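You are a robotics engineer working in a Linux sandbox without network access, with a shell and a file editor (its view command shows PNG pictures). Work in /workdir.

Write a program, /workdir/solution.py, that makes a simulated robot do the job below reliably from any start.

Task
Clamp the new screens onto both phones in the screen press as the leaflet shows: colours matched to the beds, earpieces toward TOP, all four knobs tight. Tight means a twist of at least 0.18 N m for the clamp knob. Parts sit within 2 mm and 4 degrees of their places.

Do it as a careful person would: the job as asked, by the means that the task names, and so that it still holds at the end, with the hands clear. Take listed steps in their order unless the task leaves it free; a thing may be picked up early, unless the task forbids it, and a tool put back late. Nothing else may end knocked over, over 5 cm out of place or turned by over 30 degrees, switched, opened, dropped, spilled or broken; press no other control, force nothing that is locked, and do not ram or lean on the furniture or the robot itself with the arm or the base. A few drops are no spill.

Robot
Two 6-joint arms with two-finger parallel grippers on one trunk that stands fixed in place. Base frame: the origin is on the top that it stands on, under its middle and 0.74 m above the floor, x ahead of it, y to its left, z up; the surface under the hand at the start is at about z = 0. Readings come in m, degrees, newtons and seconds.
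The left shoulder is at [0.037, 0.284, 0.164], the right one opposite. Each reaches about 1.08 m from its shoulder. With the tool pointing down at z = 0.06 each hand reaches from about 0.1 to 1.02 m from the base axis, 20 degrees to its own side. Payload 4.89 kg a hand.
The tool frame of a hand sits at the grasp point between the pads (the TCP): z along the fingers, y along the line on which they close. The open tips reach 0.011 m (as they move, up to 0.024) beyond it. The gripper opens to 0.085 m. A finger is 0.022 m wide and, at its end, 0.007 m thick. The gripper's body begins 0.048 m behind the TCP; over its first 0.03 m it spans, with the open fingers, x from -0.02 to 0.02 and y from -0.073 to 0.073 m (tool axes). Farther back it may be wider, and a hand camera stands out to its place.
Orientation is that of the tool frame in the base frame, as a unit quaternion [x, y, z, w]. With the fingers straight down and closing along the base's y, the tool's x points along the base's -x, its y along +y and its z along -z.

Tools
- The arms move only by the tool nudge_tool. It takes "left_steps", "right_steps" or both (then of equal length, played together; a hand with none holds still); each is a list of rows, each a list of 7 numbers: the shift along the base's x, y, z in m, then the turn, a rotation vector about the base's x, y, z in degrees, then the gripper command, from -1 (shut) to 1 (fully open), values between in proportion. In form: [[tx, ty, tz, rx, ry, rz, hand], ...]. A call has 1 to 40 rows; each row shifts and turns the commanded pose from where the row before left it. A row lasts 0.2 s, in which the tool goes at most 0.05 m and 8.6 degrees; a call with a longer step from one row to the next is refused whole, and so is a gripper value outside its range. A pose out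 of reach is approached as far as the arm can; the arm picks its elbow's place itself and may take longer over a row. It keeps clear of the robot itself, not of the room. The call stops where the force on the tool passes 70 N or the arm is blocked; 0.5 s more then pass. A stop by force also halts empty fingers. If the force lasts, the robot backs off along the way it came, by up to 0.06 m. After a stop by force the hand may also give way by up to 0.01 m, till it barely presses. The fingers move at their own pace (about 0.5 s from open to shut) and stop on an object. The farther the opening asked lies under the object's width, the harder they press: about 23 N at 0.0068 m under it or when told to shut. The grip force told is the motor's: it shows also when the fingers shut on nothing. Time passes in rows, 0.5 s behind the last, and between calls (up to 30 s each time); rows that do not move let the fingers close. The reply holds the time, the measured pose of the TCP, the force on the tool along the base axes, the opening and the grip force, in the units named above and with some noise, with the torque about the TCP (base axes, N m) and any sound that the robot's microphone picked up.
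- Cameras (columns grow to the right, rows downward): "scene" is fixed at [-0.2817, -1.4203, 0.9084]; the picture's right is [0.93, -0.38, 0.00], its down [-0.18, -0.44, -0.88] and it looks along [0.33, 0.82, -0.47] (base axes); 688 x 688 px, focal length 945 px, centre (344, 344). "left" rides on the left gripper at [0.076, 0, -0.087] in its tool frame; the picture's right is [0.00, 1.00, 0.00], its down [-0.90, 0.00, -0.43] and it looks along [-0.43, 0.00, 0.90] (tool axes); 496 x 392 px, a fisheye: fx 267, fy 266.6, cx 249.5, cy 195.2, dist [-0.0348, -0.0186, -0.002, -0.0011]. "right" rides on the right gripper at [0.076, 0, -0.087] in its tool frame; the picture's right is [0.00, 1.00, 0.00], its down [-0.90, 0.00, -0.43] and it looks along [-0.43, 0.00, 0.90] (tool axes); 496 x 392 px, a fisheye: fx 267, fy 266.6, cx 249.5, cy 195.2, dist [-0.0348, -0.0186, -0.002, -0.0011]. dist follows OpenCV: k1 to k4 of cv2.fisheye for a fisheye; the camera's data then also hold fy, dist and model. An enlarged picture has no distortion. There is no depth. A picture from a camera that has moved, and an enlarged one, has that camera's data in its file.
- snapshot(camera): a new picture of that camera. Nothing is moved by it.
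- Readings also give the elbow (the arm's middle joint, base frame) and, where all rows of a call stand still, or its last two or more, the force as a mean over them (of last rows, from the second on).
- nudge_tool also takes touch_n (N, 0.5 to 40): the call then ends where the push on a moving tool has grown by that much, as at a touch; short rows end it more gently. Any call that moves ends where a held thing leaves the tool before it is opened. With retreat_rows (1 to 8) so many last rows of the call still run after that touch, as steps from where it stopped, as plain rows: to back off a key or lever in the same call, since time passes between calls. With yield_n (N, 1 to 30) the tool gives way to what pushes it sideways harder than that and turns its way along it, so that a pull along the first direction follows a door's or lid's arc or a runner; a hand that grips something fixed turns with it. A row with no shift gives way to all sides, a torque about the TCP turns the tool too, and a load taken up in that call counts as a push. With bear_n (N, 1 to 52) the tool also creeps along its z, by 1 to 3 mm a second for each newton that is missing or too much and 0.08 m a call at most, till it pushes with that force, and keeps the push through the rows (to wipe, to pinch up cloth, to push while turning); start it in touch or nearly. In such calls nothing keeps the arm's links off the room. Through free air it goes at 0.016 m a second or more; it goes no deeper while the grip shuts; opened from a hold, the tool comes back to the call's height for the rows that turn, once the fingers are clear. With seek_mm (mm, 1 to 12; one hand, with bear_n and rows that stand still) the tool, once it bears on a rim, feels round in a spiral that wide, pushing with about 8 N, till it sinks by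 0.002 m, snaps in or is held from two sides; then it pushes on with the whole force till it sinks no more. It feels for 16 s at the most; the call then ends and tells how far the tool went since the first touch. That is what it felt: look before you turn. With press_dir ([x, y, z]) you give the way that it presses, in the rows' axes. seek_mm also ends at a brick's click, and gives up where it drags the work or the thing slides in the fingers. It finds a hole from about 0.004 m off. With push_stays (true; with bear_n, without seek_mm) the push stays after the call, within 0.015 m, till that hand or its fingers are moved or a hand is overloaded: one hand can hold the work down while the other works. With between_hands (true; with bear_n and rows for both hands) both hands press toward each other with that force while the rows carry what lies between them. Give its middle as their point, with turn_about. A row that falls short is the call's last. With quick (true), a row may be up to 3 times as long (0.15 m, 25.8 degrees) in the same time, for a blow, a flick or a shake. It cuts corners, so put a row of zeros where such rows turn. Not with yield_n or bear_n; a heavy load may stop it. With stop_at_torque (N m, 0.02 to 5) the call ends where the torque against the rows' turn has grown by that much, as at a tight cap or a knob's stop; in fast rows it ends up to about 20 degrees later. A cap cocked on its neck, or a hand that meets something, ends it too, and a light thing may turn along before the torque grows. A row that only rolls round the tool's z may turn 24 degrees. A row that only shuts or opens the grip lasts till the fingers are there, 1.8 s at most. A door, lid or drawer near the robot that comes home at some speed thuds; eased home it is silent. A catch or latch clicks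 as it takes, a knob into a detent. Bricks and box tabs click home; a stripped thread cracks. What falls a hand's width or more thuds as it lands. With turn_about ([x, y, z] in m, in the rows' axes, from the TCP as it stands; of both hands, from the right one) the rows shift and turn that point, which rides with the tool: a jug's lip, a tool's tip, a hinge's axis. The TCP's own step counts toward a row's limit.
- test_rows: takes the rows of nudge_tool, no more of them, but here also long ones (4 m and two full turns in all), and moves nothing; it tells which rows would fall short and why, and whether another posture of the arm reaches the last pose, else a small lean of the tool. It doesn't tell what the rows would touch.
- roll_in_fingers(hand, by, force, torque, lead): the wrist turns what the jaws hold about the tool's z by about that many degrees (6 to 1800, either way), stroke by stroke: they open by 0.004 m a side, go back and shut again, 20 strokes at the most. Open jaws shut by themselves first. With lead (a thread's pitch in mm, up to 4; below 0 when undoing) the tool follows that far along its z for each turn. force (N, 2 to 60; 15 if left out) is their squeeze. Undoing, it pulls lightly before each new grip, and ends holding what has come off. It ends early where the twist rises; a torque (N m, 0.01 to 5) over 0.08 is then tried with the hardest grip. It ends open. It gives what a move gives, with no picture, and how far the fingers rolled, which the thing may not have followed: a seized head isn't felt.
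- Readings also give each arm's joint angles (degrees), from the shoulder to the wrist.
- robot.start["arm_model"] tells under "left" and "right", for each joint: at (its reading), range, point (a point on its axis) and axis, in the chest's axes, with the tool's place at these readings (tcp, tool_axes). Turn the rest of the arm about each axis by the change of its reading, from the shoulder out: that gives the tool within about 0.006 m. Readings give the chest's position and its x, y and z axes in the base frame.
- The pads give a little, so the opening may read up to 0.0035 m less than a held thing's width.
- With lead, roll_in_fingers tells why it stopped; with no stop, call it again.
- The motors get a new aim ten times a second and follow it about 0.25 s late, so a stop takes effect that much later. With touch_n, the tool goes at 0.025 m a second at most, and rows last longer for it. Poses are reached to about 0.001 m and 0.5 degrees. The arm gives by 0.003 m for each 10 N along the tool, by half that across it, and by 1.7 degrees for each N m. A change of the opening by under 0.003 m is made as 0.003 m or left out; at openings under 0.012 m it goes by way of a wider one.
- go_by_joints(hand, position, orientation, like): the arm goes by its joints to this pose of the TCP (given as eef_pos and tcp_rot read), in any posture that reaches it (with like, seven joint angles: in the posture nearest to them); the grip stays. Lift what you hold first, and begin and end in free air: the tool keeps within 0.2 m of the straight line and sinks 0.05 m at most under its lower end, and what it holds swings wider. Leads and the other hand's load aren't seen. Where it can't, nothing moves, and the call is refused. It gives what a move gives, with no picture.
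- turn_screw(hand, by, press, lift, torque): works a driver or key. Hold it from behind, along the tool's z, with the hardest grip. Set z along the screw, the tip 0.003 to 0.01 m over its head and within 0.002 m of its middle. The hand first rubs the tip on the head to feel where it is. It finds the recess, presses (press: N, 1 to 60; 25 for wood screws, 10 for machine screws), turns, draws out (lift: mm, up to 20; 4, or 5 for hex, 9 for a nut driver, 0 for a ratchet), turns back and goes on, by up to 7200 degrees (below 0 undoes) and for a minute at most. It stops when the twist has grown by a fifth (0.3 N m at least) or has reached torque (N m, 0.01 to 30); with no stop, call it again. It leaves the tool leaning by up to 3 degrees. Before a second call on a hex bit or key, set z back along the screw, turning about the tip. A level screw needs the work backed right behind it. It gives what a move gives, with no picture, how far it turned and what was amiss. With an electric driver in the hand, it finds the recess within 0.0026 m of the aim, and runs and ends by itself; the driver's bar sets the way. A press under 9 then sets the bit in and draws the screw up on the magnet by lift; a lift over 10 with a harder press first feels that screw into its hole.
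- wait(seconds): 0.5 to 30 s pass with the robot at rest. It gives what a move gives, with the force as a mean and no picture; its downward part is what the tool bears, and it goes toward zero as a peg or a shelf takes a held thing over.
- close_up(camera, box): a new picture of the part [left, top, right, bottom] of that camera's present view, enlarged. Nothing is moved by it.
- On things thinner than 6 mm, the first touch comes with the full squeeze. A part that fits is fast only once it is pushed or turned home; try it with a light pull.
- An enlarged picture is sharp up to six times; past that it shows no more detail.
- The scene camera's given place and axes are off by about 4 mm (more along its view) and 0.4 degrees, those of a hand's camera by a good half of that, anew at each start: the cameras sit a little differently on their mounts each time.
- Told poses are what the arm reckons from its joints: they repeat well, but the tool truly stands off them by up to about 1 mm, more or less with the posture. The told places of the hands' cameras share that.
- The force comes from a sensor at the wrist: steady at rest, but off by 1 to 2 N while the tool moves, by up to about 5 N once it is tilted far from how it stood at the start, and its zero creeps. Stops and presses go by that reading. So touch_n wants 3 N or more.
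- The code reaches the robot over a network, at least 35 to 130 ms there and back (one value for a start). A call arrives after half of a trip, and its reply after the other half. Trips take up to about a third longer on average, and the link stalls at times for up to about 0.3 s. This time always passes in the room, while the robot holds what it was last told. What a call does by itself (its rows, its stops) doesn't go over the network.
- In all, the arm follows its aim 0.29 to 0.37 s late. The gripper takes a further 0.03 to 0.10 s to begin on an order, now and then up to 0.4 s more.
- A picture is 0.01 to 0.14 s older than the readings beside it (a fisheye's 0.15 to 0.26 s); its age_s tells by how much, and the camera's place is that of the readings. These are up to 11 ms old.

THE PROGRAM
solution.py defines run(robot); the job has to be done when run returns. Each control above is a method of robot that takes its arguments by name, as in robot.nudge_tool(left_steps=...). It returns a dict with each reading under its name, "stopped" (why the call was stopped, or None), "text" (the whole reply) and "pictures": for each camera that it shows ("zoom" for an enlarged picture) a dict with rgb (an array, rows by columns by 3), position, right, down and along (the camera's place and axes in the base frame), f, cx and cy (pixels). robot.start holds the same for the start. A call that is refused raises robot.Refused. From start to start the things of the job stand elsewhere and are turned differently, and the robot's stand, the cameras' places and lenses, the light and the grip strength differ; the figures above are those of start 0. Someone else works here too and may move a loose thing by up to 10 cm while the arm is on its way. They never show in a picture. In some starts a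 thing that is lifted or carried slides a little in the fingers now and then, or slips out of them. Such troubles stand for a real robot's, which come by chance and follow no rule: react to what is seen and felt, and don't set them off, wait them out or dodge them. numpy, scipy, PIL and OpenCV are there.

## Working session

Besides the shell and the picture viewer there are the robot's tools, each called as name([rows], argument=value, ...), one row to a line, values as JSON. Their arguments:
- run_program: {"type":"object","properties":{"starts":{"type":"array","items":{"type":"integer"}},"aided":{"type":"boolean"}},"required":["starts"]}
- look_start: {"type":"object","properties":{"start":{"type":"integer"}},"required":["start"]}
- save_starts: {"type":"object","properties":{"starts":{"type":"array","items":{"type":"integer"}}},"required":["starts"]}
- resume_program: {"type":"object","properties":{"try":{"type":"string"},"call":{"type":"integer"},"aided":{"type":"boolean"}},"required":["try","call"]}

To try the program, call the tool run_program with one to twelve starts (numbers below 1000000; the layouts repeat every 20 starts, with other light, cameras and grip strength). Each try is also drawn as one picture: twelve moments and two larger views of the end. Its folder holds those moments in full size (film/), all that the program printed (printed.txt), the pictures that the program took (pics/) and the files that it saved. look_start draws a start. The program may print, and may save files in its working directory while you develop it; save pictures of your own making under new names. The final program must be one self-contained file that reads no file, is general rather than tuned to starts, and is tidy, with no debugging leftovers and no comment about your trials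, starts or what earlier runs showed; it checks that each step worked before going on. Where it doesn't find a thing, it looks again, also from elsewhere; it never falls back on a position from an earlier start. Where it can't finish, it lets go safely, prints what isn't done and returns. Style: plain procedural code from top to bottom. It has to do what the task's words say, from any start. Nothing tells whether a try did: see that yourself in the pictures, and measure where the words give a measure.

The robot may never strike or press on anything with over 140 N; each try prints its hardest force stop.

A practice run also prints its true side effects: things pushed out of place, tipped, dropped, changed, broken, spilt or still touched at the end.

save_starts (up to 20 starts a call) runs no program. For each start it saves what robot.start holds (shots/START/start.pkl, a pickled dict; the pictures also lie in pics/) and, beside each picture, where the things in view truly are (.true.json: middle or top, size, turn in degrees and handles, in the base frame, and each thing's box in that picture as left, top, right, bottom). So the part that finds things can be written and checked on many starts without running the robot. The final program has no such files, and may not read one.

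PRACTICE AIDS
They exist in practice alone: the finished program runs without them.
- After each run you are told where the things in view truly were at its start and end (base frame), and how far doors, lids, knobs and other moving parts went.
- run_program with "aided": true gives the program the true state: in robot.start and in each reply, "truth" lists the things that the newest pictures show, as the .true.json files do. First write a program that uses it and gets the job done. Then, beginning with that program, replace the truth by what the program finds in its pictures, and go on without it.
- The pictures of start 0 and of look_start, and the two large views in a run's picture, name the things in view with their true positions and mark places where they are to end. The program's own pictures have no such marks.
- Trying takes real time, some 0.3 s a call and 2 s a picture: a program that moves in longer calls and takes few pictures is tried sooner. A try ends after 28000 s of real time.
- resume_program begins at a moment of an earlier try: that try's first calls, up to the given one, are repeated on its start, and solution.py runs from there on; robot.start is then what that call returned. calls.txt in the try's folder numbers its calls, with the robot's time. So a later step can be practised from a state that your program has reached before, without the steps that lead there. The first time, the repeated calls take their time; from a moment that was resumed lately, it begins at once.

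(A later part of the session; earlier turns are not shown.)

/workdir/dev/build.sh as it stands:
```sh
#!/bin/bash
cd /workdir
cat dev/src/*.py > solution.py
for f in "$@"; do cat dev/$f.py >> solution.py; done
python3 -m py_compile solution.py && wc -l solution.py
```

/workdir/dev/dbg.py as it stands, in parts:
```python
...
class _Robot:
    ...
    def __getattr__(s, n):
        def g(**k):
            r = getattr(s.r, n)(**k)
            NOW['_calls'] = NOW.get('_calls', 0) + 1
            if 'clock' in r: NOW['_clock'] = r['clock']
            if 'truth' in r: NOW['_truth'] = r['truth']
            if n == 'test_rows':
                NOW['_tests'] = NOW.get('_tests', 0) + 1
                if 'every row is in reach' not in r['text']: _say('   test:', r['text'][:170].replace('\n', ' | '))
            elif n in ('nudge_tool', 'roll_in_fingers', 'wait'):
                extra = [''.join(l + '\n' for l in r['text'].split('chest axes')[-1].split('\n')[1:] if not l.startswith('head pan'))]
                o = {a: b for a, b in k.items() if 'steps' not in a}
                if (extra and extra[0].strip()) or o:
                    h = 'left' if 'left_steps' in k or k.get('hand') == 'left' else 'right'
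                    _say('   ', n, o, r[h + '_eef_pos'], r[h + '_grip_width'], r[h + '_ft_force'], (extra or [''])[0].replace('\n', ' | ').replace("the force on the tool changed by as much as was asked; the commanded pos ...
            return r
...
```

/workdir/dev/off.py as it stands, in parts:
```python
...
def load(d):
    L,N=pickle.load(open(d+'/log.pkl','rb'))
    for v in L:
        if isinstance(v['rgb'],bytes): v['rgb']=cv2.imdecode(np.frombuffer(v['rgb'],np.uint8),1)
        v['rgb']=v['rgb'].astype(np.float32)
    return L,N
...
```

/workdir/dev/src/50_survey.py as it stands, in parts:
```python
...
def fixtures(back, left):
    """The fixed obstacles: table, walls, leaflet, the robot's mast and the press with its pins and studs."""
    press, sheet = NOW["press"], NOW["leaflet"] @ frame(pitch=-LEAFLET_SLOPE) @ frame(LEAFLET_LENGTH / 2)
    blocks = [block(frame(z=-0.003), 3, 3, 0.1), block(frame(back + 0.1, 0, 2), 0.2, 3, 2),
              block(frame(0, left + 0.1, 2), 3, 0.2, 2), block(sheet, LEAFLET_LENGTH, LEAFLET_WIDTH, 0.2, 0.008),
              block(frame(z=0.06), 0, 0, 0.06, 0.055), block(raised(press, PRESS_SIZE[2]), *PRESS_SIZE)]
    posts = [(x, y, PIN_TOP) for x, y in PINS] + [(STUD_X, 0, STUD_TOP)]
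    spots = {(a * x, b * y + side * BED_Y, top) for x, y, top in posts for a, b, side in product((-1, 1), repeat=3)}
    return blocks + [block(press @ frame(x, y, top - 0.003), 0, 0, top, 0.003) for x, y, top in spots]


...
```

```bash
cd /workdir && sed -i 's/LEAFLET_WIDTH, 0.2, 0.008)/LEAFLET_WIDTH, 0.2, 0.014)/' dev/src/50_survey.py && python3 dev/t8.py | grep -c NONE; grep "roll_in" runs/043_start208/dbg.txt | sed -e "s/roll_in_fingers//; s/'hand': //; s/, 'force.*lead': 1.0}//" | cut -c1-220; python3 - <<'EOF'
import pickle
L,N=pickle.load(open('/workdir/runs/043_start208/log.pkl','rb'))
for t in N['_truth']: print(t)
EOF
grep -n -A40 "CHOOSE bar" runs/043_start208/dbg.txt | cut -c1-200 | head -44
```

```text
0
 968.0 #580      {'left', 'by': 900 [0.2842, 0.1805, 0.0768] 0.0418 [1.0, 0.8, 0.1] fingers rolled: 900.0 | strokes: 6 | 
1028.3 #581      {'left', 'by': 900 [0.2842, 0.1806, 0.0736] 0.0418 [0.7, 1.2, 0.4] fingers rolled: 900.0 | strokes: 6 | 
1154.0 #624      {'left', 'by': 900 [0.4521, 0.1805, 0.0772] 0.041 [1.5, 0.2, -0.2] fingers rolled: 900.0 | strokes: 6 | 
1215.5 #625      {'left', 'by': 900 [0.4522, 0.1811, 0.075] 0.041 [0.4, 0.5, -0.2] fingers rolled: 900.0 | strokes: 6 | 
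1349.3 #671      {'right', 'by': 900 [0.284, 0.0892, 0.077] 0.0418 [-0.1, 0.4, -0.3] fingers rolled: 900.0 | strokes: 6 | 
1409.1 #672      {'right', 'by': 900 [0.2837, 0.0892, 0.0751] 0.041 [-0.5, 0.1, -0.3] fingers rolled: 900.0 | strokes: 6 | 
1538.0 #709      {'left', 'by': 900 [0.4517, 0.0885, 0.0776] 0.041 [1.6, 1.3, 1.4] fingers rolled: 900.0 | strokes: 6 | 
1599.5 #710      {'left', 'by': 900 [0.4519, 0.0888, 0.0753] 0.041 [1.7, 1.2, 0.6] fingers rolled: 900.0 | strokes: 6 | 
1628.9 #722      {'left', 'by': 180 [0.2839, 0.1806, 0.0789] 0.0418 [0.3, 0.7, 0.4] fingers rolled: 180.0 | strokes: 2 | 
1658.3 #734      {'left', 'by': 180 [0.4521, 0.1814, 0.0792] 0.041 [0.3, 1.4, 0.4] fingers rolled: 180.0 | strokes: 2 | 
1686.9 #746      {'left', 'by': 180 [0.2841, 0.0889, 0.079] 0.041 [0.5, 1.0, 0.9] fingers rolled: 180.0 | strokes: 2 | 
1716.6 #758      {'left', 'by': 180 [0.4523, 0.089, 0.0795] 0.041 [0.4, 0.9, 0.8] fingers rolled: 180.0 | strokes: 2 | 
1746.3 #770      {'left', 'by': 180 [0.2842, 0.1809, 0.079] 0.0418 [1.3, 1.8, 0.5] fingers rolled: 180.0 | strokes: 2 | 
1775.9 #782      {'left', 'by': 180 [0.4521, 0.1816, 0.0789] 0.041 [0.5, 0.1, 0.6] fingers rolled: 180.0 | strokes: 2 | 
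1799.5 #790      {'left', 'by': 180 [0.2841, 0.0889, 0.0794] 0.041 [0.7, 1.4, 0.5] fingers rolled: 180.0 | strokes: 2 | 
1827.5 #801      {'left', 'by': 180 [0.4522, 0.0891, 0.0791] 0.041 [1.8, 1.2, 0.1] fingers rolled: 180.0 | strokes: 2 | 
1867.9 #813      {'left', 'by': 180 [0.2846, 0.1807, 0.0797] 0.0418 [0.6, 0.2, 1.1] fingers rolled: 103.0 | strokes: 3 | stopped: the twist at the wrist rose to the torque asked for | 
1901.8 #825      {'left', 'by': 180 [0.4522, 0.1807, 0.0801] 0.041 [0.6, 1.2, 0.0] fingers rolled: 30.0 | strokes: 2 | stopped: the twist at the wrist rose to the torque asked for | 
1928.9 #833      {'left', 'by': 180 [0.2842, 0.0889, 0.0795] 0.041 [0.4, 1.5, 0.6] fingers rolled: 41.0 | strokes: 2 | stopped: the twist at the wrist rose to the torque asked for | 
1962.3 #845      {'left', 'by': 180 [0.4525, 0.0893, 0.08] 0.0418 [0.3, 0.6, -0.2] fingers rolled: 43.0 | strokes: 2 | stopped: the twist at the wrist rose to the torque asked for | 
1992.6 #857      {'left', 'by': 180 [0.2843, 0.1812, 0.0794] 0.041 [1.1, 1.2, 0.4] fingers rolled: 0.0 | strokes: 2 | stopped: the twist at the wrist rose to the torque asked for | 
2022.8 #869      {'left', 'by': 180 [0.4522, 0.1812, 0.0802] 0.041 [0.4, 1.0, 0.2] fingers rolled: 0.0 | strokes: 2 | stopped: the twist at the wrist rose to the torque asked for | 
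2053.3 #881      {'left', 'by': 180 [0.2839, 0.0887, 0.0797] 0.0425 [0.8, 1.5, 0.0] fingers rolled: 0.0 | strokes: 2 | stopped: the twist at the wrist rose to the torque asked for | 
2079.2 #889      {'left', 'by': 180 [0.4521, 0.0892, 0.0801] 0.0425 [0.6, 1.0, 0.6] fingers rolled: 11.0 | strokes: 2 | stopped: the twist at the wrist rose to the torque asked for | 
2109.4 #901      {'left', 'by': 180 [0.284, 0.1811, 0.0801] 0.041 [0.2, 1.7, 0.1] fingers rolled: 0.0 | strokes: 2 | stopped: the twist at the wrist rose to the torque asked for | 
2139.4 #913      {'left', 'by': 180 [0.4519, 0.1807, 0.0796] 0.041 [0.7, 1.7, -0.1] fingers rolled: 0.0 | strokes: 2 | stopped: the twist at the wrist rose to the torque asked for | 
2170.2 #925      {'left', 'by': 180 [0.2839, 0.0886, 0.0802] 0.0425 [1.2, 0.9, -0.2] fingers rolled: 0.0 | strokes: 2 | stopped: the twist at the wrist rose to the torque asked for | 
2200.9 #937      {'left', 'by': 180 [0.4518, 0.0886, 0.0794] 0.0425 [0.5, 0.8, 0.0] fingers rolled: 0.0 | strokes: 2 | stopped: the twist at the wrist rose to the torque asked for | 
{'name': 'white phone body', 'centre': [0.368, 0.181, 0.02], 'size': [0.057, 0.124, 0.008], 'yaw': -90.0, 'tilt': 0, 'foot_top_z': [0.016, 0.024]}
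{'name': 'white phone screen', 'centre': [0.368, 0.181, 0.025], 'size': [0.057, 0.124, 0.003], 'yaw': -90.0, 'tilt': 0, 'foot_top_z': [0.024, 0.027]}
{'name': 'rubber pad', 'centre': [0.368, 0.181, 0.029], 'size': [0.057, 0.124, 0.004], 'yaw': -91.0, 'tilt': 0, 'foot_top_z': [0.026, 0.031]}
{'name': 'pressure plate', 'centre': [0.368, 0.181, 0.034], 'size': [0.057, 0.124, 0.006], 'yaw': -91.0, 'tilt': 0, 'foot_top_z': [0.03, 0.037]}
{'name': 'clamp bar', 'centre': [0.369, 0.18, 0.042], 'size': [0.016, 0.19, 0.01], 'yaw': -90.0, 'tilt': 0, 'foot_top_z': [0.036, 0.047]}
{'name': 'black phone body', 'centre': [0.368, 0.089, 0.02], 'size': [0.057, 0.124, 0.008], 'yaw': -90.0, 'tilt': 0, 'foot_top_z': [0.016, 0.024]}
{'name': 'black phone screen', 'centre': [0.368, 0.089, 0.025], 'size': [0.057, 0.124, 0.003], 'yaw': -90.0, 'tilt': 0, 'foot_top_z': [0.024, 0.027]}
{'name': 'rubber pad', 'centre': [0.368, 0.089, 0.028], 'size': [0.057, 0.124, 0.004], 'yaw': -90.0, 'tilt': 0, 'foot_top_z': [0.026, 0.03]}
{'name': 'pressure plate', 'centre': [0.368, 0.089, 0.033], 'size': [0.057, 0.124, 0.006], 'yaw': -90.0, 'tilt': 0, 'foot_top_z': [0.03, 0.036]}
{'name': 'clamp bar', 'centre': [0.368, 0.089, 0.041], 'size': [0.016, 0.19, 0.01], 'yaw': 90.0, 'tilt': 0, 'foot_top_z': [0.036, 0.046]}
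{'name': 'clamp knob', 'centre': [0.452, 0.089, 0.057], 'size': [0.028, 0.028, 0.02], 'yaw': 57.0, 'tilt': 0, 'foot_top_z': [0.046, 0.067]}
{'name': 'clamp knob', 'centre': [0.284, 0.181, 0.056], 'size': [0.028, 0.028, 0.02], 'yaw': -19.0, 'tilt': 0, 'foot_top_z': [0.046, 0.067]}
{'name': 'clamp knob', 'centre': [0.452, 0.181, 0.057], 'size': [0.028, 0.028, 0.02], 'yaw': 133.0, 'tilt': 0, 'foot_top_z': [0.047, 0.068]}
{'name': 'clamp knob', 'centre': [0.284, 0.089, 0.057], 'size': [0.028, 0.028, 0.02], 'yaw': -73.0, 'tilt': 0, 'foot_top_z': [0.046, 0.067]}
{'name': 'ribbed screen rest', 'centre': [0.378, -0.09, 0.006], 'size': [0.176, 0.296, 0.011], 'yaw': -90.0, 'tilt': 0, 'foot_top_z': [0.0, 0.011]}
{'name': 'press leaflet', 'centre': [0.642, 0.135, 0.133], 'size': [0.42, 0.193, 0.265], 'yaw': -90.0, 'tilt': 0, 'foot_top_z': [0.0, 0.265]}
79: 647.3 #418 CHOOSE bar None [472.2 493.7 10.0 168.0 0.0 0.0] ('left', '[0.0 0.0 16.1 180.0 0.0 0.0]', '[368.0 180.9 47.1 180.0 0.0 0.0]') cpu 21
80- 657.4 #424  sight v75 ('[474.8 495.8 9.2 168.8 0.3 0.0]', 'rel', '[-2.1 -2.6 -0.8 0.8 0.3 0.0]') ((266, 0.93), (266, 0.93))
81- 670.1 #433     nudge_tool {'touch_n': 5} [0.4745, 0.4956, 0.0252] 0.0284 [-0.1, 1.3, 0.4] 
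82- 673.7 #435  pick True 0.0158
83- 679.1 #438  grip v76 [-0.2 0.2 0.1 0.1 0.1 0.0] ((154, 1.0), (154, 1.0))
84- 690.5 #444     nudge_tool {'touch_n': 4} [0.3682, 0.1801, 0.0634] 0.0158 [0.3, 1.1, 0.0] stopped in row 17 (left hand): touch | 
85- 690.5 #444  lower True [ 0.5 -0.8  0.2] 0.31
86- 699.3 #452  sight v78 ('[368.5 180.1 45.3 179.9 0.4 0.0]', 'rel', '[-0.5 0.7 -1.8 -0.0 0.4 0.0]') ((254, 0.91), (258, 0.92))
87- 699.3 #452 DONE
88: 699.3 #454 CHOOSE bar None [333.5 -309.5 10.0 178.0 0.0 0.0] ('left', '[0.0 -0.0 16.1 180.0 0.0 0.0]', '[368.0 88.9 47.1 180.0 0.0 0.0]') cpu 23
89- 710.7 #460  sight v80 ('[332.5 -306.9 9.3 177.0 0.3 -0.0]', 'rel', '[1.1 -2.6 -0.7 -1.0 0.3 -0.0]') ((290, 0.97), (292, 0.97))
90- 723.5 #469     nudge_tool {'touch_n': 5} [0.3323, -0.3076, 0.0251] 0.0281 [0.4, 1.2, -0.4] 
91- 728.5 #472  pick False 0.0281
92: 728.5 #474 CHOOSE bar None [332.5 -306.9 9.3 177.0 0.3 -0.0] ('left', '[0.0 -0.0 16.1 -0.0 0.0 0.0]', '[368.0 88.9 47.1 180.0 0.0 0.0]') cpu 24
93- 738.2 #480  sight v82 None ((-220, 0.14), (-100, 0.25))
94- 758.0 #493 NEAR v86 4 bar [332.5 -306.9 9.3 177.0 0.3 -0.0] -> [332.6 -357.1 9.7 -1.3 -0.0 -0.0] 7 ((616, 1.0), (616, 1.0))
95: 777.8 #500 CHOOSE bar None [332.6 -357.1 9.7 -1.3 -0.0 -0.0] ('right', '[-0.0 0.0 16.1 0.0 0.0 -0.0]', '[367.6 89.2 47.7 -0.1 0.0 0.0]') cpu 28
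96- 787.2 #506  sight v88 ('[332.9 -356.6 10.0 -1.3 0.1 -0.0]', 'rel', '[0.3 0.4 0.3 -0.0 0.1 -0.0]') ((282, 0.96), (284, 0.96))
97- 799.9 #515     nudge_tool {'touch_n': 5} [0.3328, -0.356, 0.0261] 0.0277 [-0.2, -0.1, 0.5] 
98- 803.5 #517  pick True 0.0158
99- 811.9 #520  grip v89 [0.1 0.8 -0.1 -0.4 -0.3 0.0] ((135, 0.96), (135, 0.96))
100- 823.6 #526     nudge_tool {'touch_n': 4} [0.3679, 0.0896, 0.0628] 0.0158 [-0.4, -0.6, 2.8] 
101- 823.6 #526  lower True [ 0.5  0.5 -1.2] 0.41
102- 832.4 #534  sight v91 ('[368.1 89.4 46.4 -0.4 -0.0 -0.0]', 'rel', '[0.5 0.2 -1.3 -0.3 -0.0 -0.0]') ((232, 0.88), (236, 0.88))
103- 832.4 #534 DONE
104- 846.5 #541 CHOOSE knob None [263.3 526.2 14.0 0.0 0.0 0.0] ('left', '[1.1 1.8 10.6 60.0 15.0 -0.0]', '[284.0 180.9 72.6 -0.0 0.0 0.0]') cpu 30
105- 862.0 #548  sight v93 ('[259.2 525.2 19.1 0.0 0.0 0.0]', 'rel', '[-4.1 -1.0 5.1 0.0 0.0 0.0]') ((98, 0.9), (102, 0.91))
106- 877.5 #557     nudge_tool {'touch_n': 5} [0.2601, 0.5275, 0.0294] 0.04 [1.1, 1.7, 0.1] 
107- 881.1 #559  pick True 0.0281
108- 887.1 #562  grip v94 [-0.1 0.5 0.0 0.2 0.2 0.4] ((52, 0.91), (52, 0.91))
109- 898.1 #568     nudge_tool {'touch_n': 4} [0.2852, 0.183, 0.0816] 0.0277 [1.3, 0.9, 0.1] stopped in row 18 (left hand): touch | 
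110- 898.1 #568  lower True [ 0.2  0.2 -1.3] 0.26
111- 913.9 #578     nudge_tool {'touch_n': 5} [0.2836, 0.1807, 0.0791] 0.0396 [0.6, 1.3, -0.3] 
112- 968.0 #580     roll_in_fingers {'hand': 'left', 'by': 900, 'force': 15, 'torque': 0.08, 'lead': 1.0} [0.2842, 0.1805, 0.0768] 0.0418 [1.0, 0.8, 0.1] fingers rolled: 900.0 | strokes: 6 | 
113-1028.3 #581     roll_in_fingers {'hand': 'left', 'by': 900, 'force': 15, 'torque': 0.08, 'lead': 1.0} [0.2842, 0.1806, 0.0736] 0.0418 [0.7, 1.2, 0.4] fingers rolled: 900.0 | strokes: 6 | 
114-1031.6 #583 DONE
115-1031.6 #585 CHOOSE knob None [368.8 -233.1 14.0 0.0 0.0 0.0] ('left', '[0.0 0.0 8.6 -60.0 0.0 0.0]', '[452.0 180.8 72.6 -0.0 0.0 0.0]') cpu 34
116-1041.6 #591  sight v96 ('[367.1 -229.0 19.3 0.0 0.0 0.0]', 'rel', '[-1.8 4.1 5.3 0.0 0.0 0.0]') ((118, 0.95), (118, 0.95))
117-1056.8 #600     nudge_tool {'touch_n': 5} [0.3673, -0.2285, 0.0273] 0.0418 [1.3, 1.0, 0.8] 
118-1060.4 #602  pick True 0.0277
119-1068.1 #605  grip v97 [0.5 0.0 -0.0 -0.0 -0.2 -0.3] ((54, 0.9), (54, 0.9))
120-1078.2 #611     nudge_tool {'touch_n': 4} [0.4524, 0.1811, 0.0881] 0.0274 [0.2, 0.0, -0.4] stopped in row 13 (left hand): touch | 
121-1082.8 #612     nudge_tool {'bear_n': 8, 'seek_mm': 4, 'press_dir': [0, 0, -1]} [0.4523, 0.1806, 0.0797] 0.0274 [2.7, 1.2, 1.0] stopped in row 8 (left hand): it sank and bears again, or is held fr
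122-1082.8 #612  lower True [ 0.5 -0.6 -1. ] 0.81
```

```bash
cd /workdir && python3 dev/t32.py 0 200 | tail -12; dev/build.sh dbg
```

```text
Counter({('knob', 'ok1'): 56, ('plate', 'ok0'): 38, ('knob', 'ok0'): 27, ('bar', 'ok0'): 17, ('body', 'ok0'): 14, ('screen', 'ok0'): 14, ('pad', 'ok0'): 13, ('knob', 'ok2'): 8, ('bar', 'ok1'): 6, ('pad', 'bad'): 3, ('pad', 'ok1'): 2, ('plate', 'bad'): 1, ('knob', 'bad'): 1})
107 140 pad [410, 3, 4, -7, 0, 0] press=[  42. -132.] NONE at step 0 4s
139 153 pad [316, -80, 4, -26, 0, 0] press=[ -52. -215.] NONE at step 0 4s
153 160 plate [412, 4, 6, 1, 0, 0] press=[  45. -131.] NONE at step 0 4s
179 164 knob [196, 152, 14, -96, 90, 0] press=[-122.   67.] NONE at step 0 6s
193 160 pad [388, 360, 4, 164, 0, 0] press=[ 20. 225.] NONE at step 0 4s
52
1488 solution.py
```

run_program(starts=[212,213,214,215,216,217,218,219,222,229,223,232], aided=true)

```text
start 212: the program ran to its end; ended at 2117 s after 938 calls; force stops 1, the hardest at 70 N; side effects: none; picture: runs/044_start212/film.png
truly, at the start (base frame, m): white phone body middle [0.133, 0.197, 0.015], turned -82.0 degrees; white phone screen middle [0.121, 0.284, 0.012], turned -82.0 degrees; rubber pad middle [0.288, 0.219, 0.013], turned -82.0 degrees; pressure plate middle [0.275, 0.306, 0.014], turned -82.0 degrees; clamp bar middle [0.256, 0.526, 0.005], turned -152.0 degrees; black phone body middle [0.127, -0.142, 0.015], turned -84.0 degrees; black phone screen middle [0.136, -0.23, 0.012], turned -84.0 degrees; rubber pad middle [0.282, -0.126, 0.013], turned -84.0 degrees; pressure plate middle [0.291, -0.214, 0.014], turned -84.0 degrees; clamp bar middle [0.219, -0.469, 0.005], turned 99.0 degrees; clamp knob middle [0.473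, 0.409, 0.01], turned 153.0 degrees; clamp knob middle [0.145, 0.516, 0.01], turned 10.0 degrees; clamp knob middle [0.407, -0.248, 0.01], turned -57.0 degrees; clamp knob middle [-0.001, -0.251, 0.01], turned -157.0 degrees; press leaflet middle [0.491, 0.027, 0.133], turned -92.0 degrees; ribbed screen rest middle [0.209, -0.178, 0.006], turned -84.0 degrees
truly, at the end (base frame, m): white phone body middle [0.218, 0.081, 0.02], turned -90.0 degrees; white phone screen middle [0.218, 0.081, 0.025], turned -90.0 degrees; rubber pad middle [0.218, 0.081, 0.028], turned -90.0 degrees; pressure plate middle [0.218, 0.081, 0.033], turned -90.0 degrees; clamp bar middle [0.218, 0.081, 0.041], turned -90.0 degrees; black phone body middle [0.218, -0.011, 0.02], turned -90.0 degrees; black phone screen middle [0.218, -0.011, 0.025], turned -91.0 degrees; rubber pad middle [0.218, -0.011, 0.028], turned -90.0 degrees; pressure plate middle [0.218, -0.011, 0.033], turned -90.0 degrees; clamp bar middle [0.219, -0.011, 0.041], turned 90.0 degrees; clamp knob middle [0.302, -0.011, 0.057], turned 109.0 degrees; clamp knob middle [0.134, -0.011, 0.057], turned -29.0 degrees; clamp knob middle [0.302, 0.081, 0.057], turned -93.0 degrees; clamp knob middle [0.134, 0.081, 0.057], turned 151.0 degrees; press leaflet middle [0.491, 0.027, 0.133], turned -92.0 degrees; ribbed screen rest middle [0.209, -0.178, 0.006], turned -84.0 degrees
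Both screens are clamped and all four knobs are tight.

start 213: the program ran to its end; ended at 2138 s after 874 calls; force stops 0; side effects: none; picture: runs/044_start213/film.png
truly, at the start (base frame, m): white phone body middle [0.292, 0.321, 0.015], turned -92.0 degrees; white phone screen middle [0.295, 0.409, 0.012], turned -92.0 degrees; rubber pad middle [0.447, 0.315, 0.013], turned -92.0 degrees; pressure plate middle [0.451, 0.403, 0.014], turned -92.0 degrees; clamp bar middle [0.585, 0.514, 0.005], turned -155.0 degrees; black phone body middle [0.161, -0.03, 0.015], turned -90.0 degrees; black phone screen middle [0.161, -0.118, 0.012], turned -90.0 degrees; rubber pad middle [0.317, -0.031, 0.013], turned -90.0 degrees; pressure plate middle [0.317, -0.119, 0.014], turned -90.0 degrees; clamp bar middle [0.532, -0.244, 0.005], turned 68.0 degrees; clamp knob middle [0.319, 0.56, 0.01], turned 2.0 degrees; clamp knob middle [0.368, -0.249, 0.01], turned -16.0 degrees; clamp knob middle [0.275, -0.237, 0.01], turned 171.0 degrees; press leaflet middle [0.638, 0.139, 0.133], turned -89.0 degrees; ribbed screen rest middle [0.371, 0.362, 0.006], turned -92.0 degrees; ribbed screen rest middle [0.239, -0.075, 0.006], turned -90.0 degrees
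truly, at the end (base frame, m): white phone body middle [0.368, 0.181, 0.02], turned -90.0 degrees; white phone screen middle [0.368, 0.181, 0.025], turned -90.0 degrees; rubber pad middle [0.368, 0.181, 0.028], turned -90.0 degrees; pressure plate middle [0.368, 0.181, 0.033], turned -90.0 degrees; clamp bar middle [0.367, 0.181, 0.041], turned -90.0 degrees; black phone body middle [0.368, 0.089, 0.02], turned -90.0 degrees; black phone screen middle [0.368, 0.089, 0.025], turned -90.0 degrees; rubber pad middle [0.368, 0.089, 0.028], turned -90.0 degrees; pressure plate middle [0.368, 0.089, 0.033], turned -90.0 degrees; clamp bar middle [0.368, 0.089, 0.041], turned 90.0 degrees; clamp knob middle [0.284, 0.181, 0.057], turned 77.0 degrees; clamp knob middle [0.452, 0.181, 0.057], turned -44.0 degrees; clamp knob middle [0.452, 0.089, 0.057], turned -60.0 degrees; clamp knob middle [0.284, 0.089, 0.057], turned 69.0 degrees; press leaflet middle [0.638, 0.139, 0.133], turned -89.0 degrees; ribbed screen rest middle [0.239, -0.075, 0.006], turned -90.0 degrees
Both screens are clamped and all four knobs are tight.

start 214: the program ran to its end; ended at 3864 s after 1745 calls; force stops 0; side effects: none; picture: runs/044_start214/film.png
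truly, at the start (base frame, m): white phone body middle [0.233, 0.292, 0.015], turned -92.0 degrees; white phone screen middle [0.236, 0.38, 0.012], turned -92.0 degrees; rubber pad middle [0.389, 0.286, 0.013], turned -92.0 degrees; pressure plate middle [0.392, 0.374, 0.014], turned -92.0 degrees; clamp bar middle [0.482, 0.479, 0.005], turned -91.0 degrees; black phone body middle [0.266, -0.054, 0.015], turned -88.0 degrees; black phone screen middle [0.269, -0.142, 0.012], turned -88.0 degrees; rubber pad middle [0.422, -0.048, 0.013], turned -88.0 degrees; pressure plate middle [0.425, -0.136, 0.014], turned -88.0 degrees; clamp bar middle [0.312, -0.326, 0.005], turned 38.0 degrees; clamp knob middle [0.444, 0.597, 0.01], turned -177.0 degrees; clamp knob middle [0.346, 0.562, 0.01], turned -32.0 degrees; clamp knob middle [0.41, -0.363, 0.01], turned -6.0 degrees; clamp knob middle [0.487, 0.038, 0.01], turned -157.0 degrees; press leaflet middle [0.629, 0.196, 0.133], turned -90.0 degrees; ribbed screen rest middle [0.346, -0.095, 0.006], turned -88.0 degrees
truly, at the end (base frame, m): white phone body middle [0.368, 0.181, 0.02], turned -90.0 degrees; white phone screen middle [0.36, 0.228, 0.024], turned -90.0 degrees; rubber pad middle [0.389, 0.286, 0.013], turned -92.0 degrees; pressure plate middle [0.392, 0.374, 0.014], turned -92.0 degrees; clamp bar middle [0.482, 0.479, 0.005], turned -91.0 degrees; black phone body middle [0.368, 0.089, 0.02], turned -90.0 degrees; black phone screen middle [0.269, -0.142, 0.012], turned -88.0 degrees; rubber pad middle [0.422, -0.048, 0.013], turned -88.0 degrees; pressure plate middle [0.425, -0.136, 0.014], turned -88.0 degrees; clamp bar middle [0.312, -0.326, 0.005], turned 38.0 degrees; clamp knob middle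 [0.444, 0.597, 0.01], turned -177.0 degrees; clamp knob middle [0.346, 0.562, 0.01], turned -32.0 degrees; clamp knob middle [0.41, -0.363, 0.01], turned -6.0 degrees; clamp knob middle [0.487, 0.038, 0.01], turned -157.0 degrees; ribbed screen rest middle [0.346, -0.095, 0.006], turned -88.0 degrees; press leaflet middle [0.629, 0.196, 0.133], turned -90.0 degrees
Not done: a screen could not be brought to its place. The knobs are not tight. Still to be placed: screen, pad, plate, bar, knob.

start 215: the program ran to its end; ended at 2083 s after 836 calls; force stops 0; side effects: none; picture: runs/044_start215/film.png
truly, at the start (base frame, m): white phone body middle [0.235, 0.304, 0.015], turned -83.0 degrees; white phone screen middle [0.225, 0.392, 0.012], turned -83.0 degrees; rubber pad middle [0.39, 0.322, 0.013], turned -83.0 degrees; pressure plate middle [0.38, 0.41, 0.014], turned -83.0 degrees; clamp bar middle [0.473, 0.631, 0.005], turned 109.0 degrees; black phone body middle [0.246, -0.037, 0.015], turned -92.0 degrees; black phone screen middle [0.242, -0.125, 0.012], turned -92.0 degrees; rubber pad middle [0.401, -0.044, 0.013], turned -92.0 degrees; pressure plate middle [0.398, -0.132, 0.014], turned -92.0 degrees; clamp bar middle [0.314, -0.279, 0.005], turned -93.0 degrees; clamp knob middle [0.37, 0.515, 0.01], turned -67.0 degrees; clamp knob middle [0.629, 0.459, 0.01], turned -156.0 degrees; clamp knob middle [0.656, -0.231, 0.01], turned -172.0 degrees; clamp knob middle [0.456, -0.285, 0.01], turned 31.0 degrees; press leaflet middle [0.627, 0.172, 0.133], turned -90.0 degrees; ribbed screen rest middle [0.308, 0.357, 0.006], turned -83.0 degrees
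truly, at the end (base frame, m): white phone body middle [0.368, 0.181, 0.02], turned -90.0 degrees; white phone screen middle [0.368, 0.181, 0.025], turned -90.0 degrees; rubber pad middle [0.368, 0.181, 0.028], turned -90.0 degrees; pressure plate middle [0.368, 0.181, 0.033], turned -90.0 degrees; clamp bar middle [0.368, 0.089, 0.041], turned 90.0 degrees; black phone body middle [0.368, 0.089, 0.02], turned -90.0 degrees; black phone screen middle [0.368, 0.089, 0.025], turned -90.0 degrees; rubber pad middle [0.368, 0.089, 0.028], turned -90.0 degrees; pressure plate middle [0.368, 0.09, 0.033], turned -90.0 degrees; clamp bar middle [0.368, 0.181, 0.041], turned -90.0 degrees; clamp knob middle [0.284, 0.181, 0.057], turned -121.0 degrees; clamp knob middle [0.452, 0.181, 0.057], turned 169.0 degrees; clamp knob middle [0.452, 0.089, 0.057], turned 162.0 degrees; clamp knob middle [0.284, 0.089, 0.057], turned -76.0 degrees; ribbed screen rest middle [0.322, -0.085, 0.006], turned -92.0 degrees; press leaflet middle [0.627, 0.172, 0.133], turned -90.0 degrees
Both screens are clamped and all four knobs are tight.

start 216: the program ran to its end; ended at 2244 s after 971 calls; force stops 0; side effects: none; picture: runs/044_start216/film.png
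truly, at the start (base frame, m): white phone body middle [0.265, 0.327, 0.015], turned -103.0 degrees; white phone screen middle [0.286, 0.412, 0.012], turned -103.0 degrees; rubber pad middle [0.417, 0.29, 0.013], turned -103.0 degrees; pressure plate middle [0.437, 0.376, 0.014], turned -103.0 degrees; clamp bar middle [0.412, 0.51, 0.005], turned -88.0 degrees; black phone body middle [0.219, -0.032, 0.015], turned -89.0 degrees; black phone screen middle [0.222, -0.12, 0.012], turned -89.0 degrees; rubber pad middle [0.375, -0.028, 0.013], turned -89.0 degrees; pressure plate middle [0.378, -0.116, 0.014], turned -89.0 degrees; clamp bar middle [0.417, -0.246, 0.005], turned 121.0 degrees; clamp knob middle [0.51, 0.643, 0.01], turned 158.0 degrees; clamp knob middle [0.309, 0.637, 0.01], turned 134.0 degrees; clamp knob middle [0.194, -0.338, 0.01], turned -133.0 degrees; clamp knob middle [0.443, -0.383, 0.01], turned 69.0 degrees; ribbed screen rest middle [0.351, 0.351, 0.006], turned -103.0 degrees; press leaflet middle [0.639, 0.06, 0.133], turned -92.0 degrees
truly, at the end (base frame, m): white phone body middle [0.368, 0.181, 0.02], turned -90.0 degrees; white phone screen middle [0.368, 0.181, 0.025], turned -90.0 degrees; rubber pad middle [0.368, 0.181, 0.028], turned -90.0 degrees; pressure plate middle [0.368, 0.181, 0.033], turned -90.0 degrees; clamp bar middle [0.368, 0.181, 0.041], turned -90.0 degrees; black phone body middle [0.367, 0.089, 0.02], turned -90.0 degrees; black phone screen middle [0.368, 0.089, 0.025], turned -90.0 degrees; rubber pad middle [0.368, 0.089, 0.028], turned -90.0 degrees; pressure plate middle [0.368, 0.089, 0.033], turned -90.0 degrees; clamp bar middle [0.368, 0.089, 0.041], turned 90.0 degrees; clamp knob middle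 [0.452, 0.181, 0.057], turned 158.0 degrees; clamp knob middle [0.284, 0.181, 0.057], turned 10.0 degrees; clamp knob middle [0.284, 0.089, 0.057], turned 44.0 degrees; clamp knob middle [0.452, 0.089, 0.057], turned 29.0 degrees; ribbed screen rest middle [0.299, -0.074, 0.006], turned -89.0 degrees; press leaflet middle [0.639, 0.06, 0.133], turned -92.0 degrees
solution.py:1464: UserWarning: Gimbal lock detected. Setting third angle to zero since it is not possible to uniquely determine all angles.
  _wrap('plan_transfer', lambda r, robot, thing, *a: _say('CHOOSE', thing['kind'], thing['colour'], _show(thing['pose']), r and (r[0], _show(r[1] @ DOWN), _show(r[2])), 'cpu', round(_time.process_time() - _T0)))
Both screens are clamped and all four knobs are tight.

start 217: the program ran to its end; ended at 2088 s after 897 calls; force stops 1, the hardest at 70 N; side effects: none; picture: runs/044_start217/film.png
truly, at the start (base frame, m): white phone body middle [0.217, 0.303, 0.015], turned -84.0 degrees; white phone screen middle [0.207, 0.391, 0.012], turned -84.0 degrees; rubber pad middle [0.372, 0.32, 0.013], turned -84.0 degrees; pressure plate middle [0.362, 0.408, 0.014], turned -84.0 degrees; clamp bar middle [0.365, 0.517, 0.005], turned -91.0 degrees; black phone body middle [0.263, -0.068, 0.015], turned -75.0 degrees; black phone screen middle [0.285, -0.153, 0.012], turned -75.0 degrees; rubber pad middle [0.414, -0.029, 0.013], turned -75.0 degrees; pressure plate middle [0.436, -0.114, 0.014], turned -75.0 degrees; clamp bar middle [0.281, -0.318, 0.005], turned -130.0 degrees; clamp knob middle [0.264, 0.624, 0.01], turned 106.0 degrees; clamp knob middle [0.497, 0.491, 0.01], turned 93.0 degrees; clamp knob middle [0.623, -0.164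, 0.01], turned -95.0 degrees; clamp knob middle [0.497, -0.295, 0.01], turned -167.0 degrees; ribbed screen rest middle [0.35, -0.091, 0.006], turned -75.0 degrees; press leaflet middle [0.649, 0.122, 0.133], turned -91.0 degrees
truly, at the end (base frame, m): white phone body middle [0.368, 0.181, 0.02], turned -90.0 degrees; white phone screen middle [0.368, 0.181, 0.025], turned -90.0 degrees; rubber pad middle [0.368, 0.181, 0.028], turned -90.0 degrees; pressure plate middle [0.367, 0.181, 0.033], turned -90.0 degrees; clamp bar middle [0.368, 0.181, 0.041], turned -90.0 degrees; black phone body middle [0.368, 0.089, 0.02], turned -90.0 degrees; black phone screen middle [0.368, 0.089, 0.025], turned -90.0 degrees; rubber pad middle [0.368, 0.089, 0.028], turned -90.0 degrees; pressure plate middle [0.368, 0.089, 0.033], turned -90.0 degrees; clamp bar middle [0.368, 0.088, 0.041], turned -90.0 degrees; clamp knob middle [0.452, 0.089, 0.057], turned 88.0 degrees; clamp knob middle [0.284, 0.181, 0.057], turned 32.0 degrees; clamp knob middle [0.452, 0.181, 0.057], turned -128.0 degrees; clamp knob middle [0.284, 0.089, 0.057], turned 143.0 degrees; ribbed screen rest middle [0.35, -0.091, 0.006], turned -75.0 degrees; press leaflet middle [0.649, 0.122, 0.133], turned -91.0 degrees
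Both screens are clamped and all four knobs are tight.

start 218: the program ran to its end; ended at 2094 s after 877 calls; force stops 0; side effects: none; picture: runs/044_start218/film.png
truly, at the start (base frame, m): white phone body middle [0.216, 0.274, 0.015], turned -95.0 degrees; white phone screen middle [0.223, 0.361, 0.012], turned -95.0 degrees; rubber pad middle [0.371, 0.261, 0.013], turned -95.0 degrees; pressure plate middle [0.379, 0.349, 0.014], turned -95.0 degrees; clamp bar middle [0.341, 0.608, 0.005], turned -119.0 degrees; black phone body middle [0.207, -0.076, 0.015], turned -86.0 degrees; black phone screen middle [0.213, -0.164, 0.012], turned -86.0 degrees; rubber pad middle [0.363, -0.066, 0.013], turned -86.0 degrees; pressure plate middle [0.368, -0.154, 0.014], turned -86.0 degrees; clamp bar middle [0.411, -0.249, 0.005], turned -88.0 degrees; clamp knob middle [0.519, 0.393, 0.01], turned -105.0 degrees; clamp knob middle [0.356, 0.509, 0.01], turned 64.0 degrees; clamp knob middle [0.235, -0.304, 0.01], turned -61.0 degrees; clamp knob middle [0.449, -0.349, 0.01], turned 169.0 degrees; press leaflet middle [0.587, 0.119, 0.133], turned -93.0 degrees; ribbed screen rest middle [0.297, 0.311, 0.006], turned -95.0 degrees
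truly, at the end (base frame, m): white phone body middle [0.318, 0.131, 0.02], turned -90.0 degrees; white phone screen middle [0.318, 0.13, 0.025], turned -90.0 degrees; rubber pad middle [0.318, 0.131, 0.028], turned -90.0 degrees; pressure plate middle [0.318, 0.131, 0.033], turned -90.0 degrees; clamp bar middle [0.318, 0.039, 0.041], turned -91.0 degrees; black phone body middle [0.318, 0.039, 0.02], turned -90.0 degrees; black phone screen middle [0.317, 0.039, 0.025], turned -90.0 degrees; rubber pad middle [0.318, 0.039, 0.028], turned -90.0 degrees; pressure plate middle [0.318, 0.039, 0.033], turned -90.0 degrees; clamp bar middle [0.318, 0.131, 0.041], turned -90.0 degrees; clamp knob middle [0.234, 0.131, 0.057], turned -148.0 degrees; clamp knob middle [0.402, 0.131, 0.057], turned 23.0 degrees; clamp knob middle [0.234, 0.039, 0.057], turned -143.0 degrees; clamp knob middle [0.402, 0.039, 0.057], turned 120.0 degrees; press leaflet middle [0.587, 0.119, 0.133], turned -93.0 degrees; ribbed screen rest middle [0.288, -0.115, 0.006], turned -86.0 degrees
Both screens are clamped and all four knobs are tight.

start 219: the program ran to its end; ended at 2150 s after 869 calls; force stops 0; side effects: none; picture: runs/044_start219/film.png
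truly, at the start (base frame, m): white phone body middle [0.281, 0.122, 0.015], turned -95.0 degrees; white phone screen middle [0.289, 0.21, 0.012], turned -95.0 degrees; rubber pad middle [0.436, 0.109, 0.013], turned -95.0 degrees; pressure plate middle [0.444, 0.196, 0.014], turned -95.0 degrees; clamp bar middle [0.445, 0.377, 0.005], turned 169.0 degrees; black phone body middle [0.226, -0.283, 0.015], turned -77.0 degrees; black phone screen middle [0.246, -0.369, 0.012], turned -77.0 degrees; rubber pad middle [0.378, -0.248, 0.013], turned -77.0 degrees; pressure plate middle [0.398, -0.334, 0.014], turned -77.0 degrees; clamp bar middle [0.471, -0.538, 0.005], turned -174.0 degrees; clamp knob middle [0.343, 0.448, 0.01], turned -61.0 degrees; clamp knob middle [0.136, 0.309, 0.01], turned -124.0 degrees; clamp knob middle [0.55, -0.446, 0.01], turned -98.0 degrees; clamp knob middle [0.307, -0.528, 0.01], turned -29.0 degrees; press leaflet middle [0.636, -0.085, 0.133], turned -90.0 degrees; ribbed screen rest middle [0.362, 0.159, 0.006], turned -95.0 degrees
truly, at the end (base frame, m): white phone body middle [0.368, -0.02, 0.02], turned -90.0 degrees; white phone screen middle [0.367, -0.019, 0.025], turned -90.0 degrees; rubber pad middle [0.368, -0.019, 0.029], turned -90.0 degrees; pressure plate middle [0.368, -0.019, 0.034], turned -89.0 degrees; clamp bar middle [0.367, -0.019, 0.041], turned 91.0 degrees; black phone body middle [0.368, -0.112, 0.02], turned -90.0 degrees; black phone screen middle [0.368, -0.111, 0.025], turned -90.0 degrees; rubber pad middle [0.368, -0.111, 0.028], turned -90.0 degrees; pressure plate middle [0.368, -0.111, 0.033], turned -90.0 degrees; clamp bar middle [0.367, -0.111, 0.041], turned -90.0 degrees; clamp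 knob middle [0.452, -0.111, 0.057], turned -57.0 degrees; clamp knob middle [0.284, -0.019, 0.057], turned -28.0 degrees; clamp knob middle [0.452, -0.019, 0.057], turned 180.0 degrees; clamp knob middle [0.284, -0.111, 0.057], turned -117.0 degrees; ribbed screen rest middle [0.362, 0.159, 0.006], turned -95.0 degrees; press leaflet middle [0.636, -0.085, 0.133], turned -90.0 degrees
Both screens are clamped and all four knobs are tight.

start 222: the program ran to its end; ended at 2220 s after 981 calls; force stops 0; side effects: none; picture: runs/044_start222/film.png
truly, at the start (base frame, m): white phone body middle [0.211, 0.199, 0.015], turned -96.0 degrees; white phone screen middle [0.22, 0.287, 0.012], turned -96.0 degrees; rubber pad middle [0.366, 0.184, 0.013], turned -96.0 degrees; pressure plate middle [0.375, 0.271, 0.014], turned -96.0 degrees; clamp bar middle [0.4, 0.415, 0.005], turned -72.0 degrees; black phone body middle [0.24, -0.117, 0.015], turned -91.0 degrees; black phone screen middle [0.239, -0.205, 0.012], turned -91.0 degrees; rubber pad middle [0.396, -0.12, 0.013], turned -91.0 degrees; pressure plate middle [0.395, -0.208, 0.014], turned -91.0 degrees; clamp bar middle [0.609, -0.269, 0.005], turned 81.0 degrees; clamp knob middle [0.317, 0.52, 0.01], turned -155.0 degrees; clamp knob middle [0.247, 0.38, 0.01], turned -165.0 degrees; clamp knob middle [0.266, -0.323, 0.01], turned 111.0 degrees; clamp knob middle [0.335, -0.415, 0.01], turned -174.0 degrees; press leaflet middle [0.6, 0.02, 0.133], turned -92.0 degrees; ribbed screen rest middle [0.293, 0.235, 0.006], turned -96.0 degrees
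truly, at the end (base frame, m): white phone body middle [0.368, 0.081, 0.02], turned -90.0 degrees; white phone screen middle [0.368, 0.081, 0.025], turned -90.0 degrees; rubber pad middle [0.368, 0.081, 0.028], turned -90.0 degrees; pressure plate middle [0.368, 0.081, 0.033], turned -90.0 degrees; clamp bar middle [0.369, 0.081, 0.041], turned -90.0 degrees; black phone body middle [0.368, -0.011, 0.02], turned -90.0 degrees; black phone screen middle [0.368, -0.011, 0.025], turned -90.0 degrees; rubber pad middle [0.368, -0.011, 0.028], turned -90.0 degrees; pressure plate middle [0.368, -0.011, 0.033], turned -90.0 degrees; clamp bar middle [0.367, -0.012, 0.041], turned 90.0 degrees; clamp knob middle [0.452, -0.011, 0.057], turned 148.0 degrees; clamp knob middle [0.284, 0.081, 0.057], turned 83.0 degrees; clamp knob middle [0.452, 0.081, 0.057], turned 90.0 degrees; clamp knob middle [0.284, -0.011, 0.057], turned 156.0 degrees; press leaflet middle [0.6, 0.02, 0.133], turned -92.0 degrees; ribbed screen rest middle [0.318, -0.162, 0.006], turned -91.0 degrees
Both screens are clamped and all four knobs are tight.

start 229: the program ran to its end; ended at 2551 s after 1020 calls; force stops 0; side effects: none; picture: runs/044_start229/film.png
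truly, at the start (base frame, m): white phone body middle [0.157, 0.12, 0.015], turned -75.0 degrees; white phone screen middle [0.135, 0.205, 0.012], turned -75.0 degrees; rubber pad middle [0.308, 0.16, 0.013], turned -75.0 degrees; pressure plate middle [0.286, 0.245, 0.014], turned -75.0 degrees; clamp bar middle [0.287, 0.37, 0.005], turned 84.0 degrees; black phone body middle [0.191, -0.157, 0.015], turned -91.0 degrees; black phone screen middle [0.189, -0.245, 0.012], turned -91.0 degrees; rubber pad middle [0.346, -0.159, 0.013], turned -91.0 degrees; pressure plate middle [0.345, -0.247, 0.014], turned -91.0 degrees; clamp bar middle [0.236, -0.377, 0.005], turned -89.0 degrees; clamp knob middle [0.273, 0.454, 0.01], turned 132.0 degrees; clamp knob middle [0.46, 0.277, 0.01], turned -80.0 degrees; clamp knob middle [0.396, -0.338, 0.01], turned 87.0 degrees; clamp knob middle [0.514, -0.306, 0.01], turned -134.0 degrees; press leaflet middle [0.567, 0.0, 0.133], turned -91.0 degrees; red phone middle [0.346, -0.73, 0.029], turned -90.0 degrees
truly, at the end (base frame, m): white phone body middle [0.318, 0.031, 0.02], turned -90.0 degrees; white phone screen middle [0.318, 0.031, 0.025], turned -90.0 degrees; rubber pad middle [0.318, 0.031, 0.028], turned -90.0 degrees; pressure plate middle [0.318, 0.031, 0.033], turned -90.0 degrees; clamp bar middle [0.318, 0.03, 0.041], turned 90.0 degrees; black phone body middle [0.318, -0.061, 0.02], turned -90.0 degrees; black phone screen middle [0.318, -0.061, 0.025], turned -90.0 degrees; rubber pad middle [0.318, -0.061, 0.028], turned -90.0 degrees; pressure plate middle [0.318, -0.061, 0.033], turned -90.0 degrees; clamp bar middle [0.317, -0.061, 0.041], turned -91.0 degrees; clamp knob middle [0.402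, -0.061, 0.057], turned 145.0 degrees; clamp knob middle [0.234, 0.031, 0.056], turned -96.0 degrees; clamp knob middle [0.234, -0.061, 0.057], turned -37.0 degrees; clamp knob middle [0.402, 0.031, 0.057], turned 82.0 degrees; press leaflet middle [0.567, 0.0, 0.133], turned -91.0 degrees; ribbed screen rest middle [0.268, -0.202, 0.006], turned -91.0 degrees
Not done: a knob does not get tight. The knobs are not tight. Still to be placed: nothing.

start 223: the program ran to its end; ended at 2192 s after 1010 calls; force stops 0; side effects: none; picture: runs/044_start223/film.png
truly, at the start (base frame, m): white phone body middle [0.177, 0.155, 0.015], turned -98.0 degrees; white phone screen middle [0.19, 0.242, 0.012], turned -98.0 degrees; rubber pad middle [0.332, 0.133, 0.013], turned -98.0 degrees; pressure plate middle [0.344, 0.22, 0.014], turned -98.0 degrees; clamp bar middle [0.484, 0.367, 0.005], turned -18.0 degrees; black phone body middle [0.096, -0.172, 0.015], turned -100.0 degrees; black phone screen middle [0.08, -0.258, 0.012], turned -100.0 degrees; rubber pad middle [0.25, -0.2, 0.013], turned -100.0 degrees; pressure plate middle [0.234, -0.287, 0.014], turned -100.0 degrees; clamp bar middle [0.282, -0.463, 0.005], turned 3.0 degrees; clamp knob middle [0.354, 0.379, 0.01], turned 54.0 degrees; clamp knob middle [0.285, 0.494, 0.01], turned -151.0 degrees; clamp knob middle [0.224, -0.421, 0.01], turned -172.0 degrees; clamp knob middle [0.386, -0.359, 0.01], turned -64.0 degrees; press leaflet middle [0.545, 0.001, 0.133], turned -91.0 degrees; red phone middle [0.296, -0.73, 0.029], turned -90.0 degrees
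truly, at the end (base frame, m): white phone body middle [0.268, 0.031, 0.02], turned -90.0 degrees; white phone screen middle [0.268, 0.031, 0.025], turned -90.0 degrees; rubber pad middle [0.268, 0.031, 0.028], turned -90.0 degrees; pressure plate middle [0.268, 0.031, 0.033], turned -90.0 degrees; clamp bar middle [0.268, 0.031, 0.041], turned -90.0 degrees; black phone body middle [0.268, -0.061, 0.02], turned -90.0 degrees; black phone screen middle [0.268, -0.061, 0.025], turned -90.0 degrees; rubber pad middle [0.268, -0.061, 0.028], turned -90.0 degrees; pressure plate middle [0.268, -0.061, 0.033], turned -90.0 degrees; clamp bar middle [0.268, -0.061, 0.041], turned 90.0 degrees; clamp knob middle [0.184, 0.031, 0.057], turned 6.0 degrees; clamp knob middle [0.352, -0.061, 0.057], turned 170.0 degrees; clamp knob middle [0.184, -0.061, 0.057], turned 123.0 degrees; clamp knob middle [0.352, 0.031, 0.057], turned -95.0 degrees; press leaflet middle [0.545, 0.001, 0.133], turned -91.0 degrees; ribbed screen rest middle [0.261, 0.188, 0.006], turned -98.0 degrees
Both screens are clamped and all four knobs are tight.

start 232: the program ran to its end; ended at 2781 s after 1239 calls; force stops 0; side effects: none; picture: runs/044_start232/film.png
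truly, at the start (base frame, m): white phone body middle [0.133, 0.197, 0.015], turned -82.0 degrees; white phone screen middle [0.121, 0.284, 0.012], turned -82.0 degrees; rubber pad middle [0.288, 0.219, 0.013], turned -82.0 degrees; pressure plate middle [0.275, 0.306, 0.014], turned -82.0 degrees; clamp bar middle [0.256, 0.526, 0.005], turned -152.0 degrees; black phone body middle [0.127, -0.142, 0.015], turned -84.0 degrees; black phone screen middle [0.136, -0.23, 0.012], turned -84.0 degrees; rubber pad middle [0.282, -0.126, 0.013], turned -84.0 degrees; pressure plate middle [0.291, -0.214, 0.014], turned -84.0 degrees; clamp bar middle [0.219, -0.469, 0.005], turned 99.0 degrees; clamp knob middle [0.473, 0.409, 0.01], turned 153.0 degrees; clamp knob middle [0.145, 0.516, 0.01], turned 10.0 degrees; clamp knob middle [0.406, -0.249, 0.01], turned -57.0 degrees; clamp knob middle [-0.001, -0.251, 0.01], turned -157.0 degrees; press leaflet middle [0.491, 0.027, 0.133], turned -92.0 degrees
truly, at the end (base frame, m): white phone body middle [0.218, 0.081, 0.02], turned -90.0 degrees; white phone screen middle [0.218, 0.081, 0.025], turned -90.0 degrees; rubber pad middle [0.218, 0.081, 0.028], turned -90.0 degrees; pressure plate middle [0.218, 0.081, 0.033], turned -90.0 degrees; clamp bar middle [0.218, -0.011, 0.041], turned -90.0 degrees; black phone body middle [0.218, -0.011, 0.02], turned -90.0 degrees; black phone screen middle [0.218, -0.011, 0.025], turned -90.0 degrees; rubber pad middle [0.218, -0.011, 0.028], turned -90.0 degrees; pressure plate middle [0.218, -0.011, 0.033], turned -90.0 degrees; clamp bar middle [0.149, -0.442, 0.005], turned 99.0 degrees; clamp knob middle [0.302, -0.011, 0.057], turned 133.0 degrees; clamp knob middle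 [0.134, -0.011, 0.057], turned -60.0 degrees; clamp knob middle [0.302, 0.081, 0.057], turned -55.0 degrees; clamp knob middle [0.134, 0.081, 0.057], turned -66.0 degrees; press leaflet middle [0.491, 0.027, 0.133], turned -92.0 degrees; ribbed screen rest middle [0.209, -0.178, 0.006], turned -84.0 degrees
Both screens are clamped and all four knobs are tight.
```

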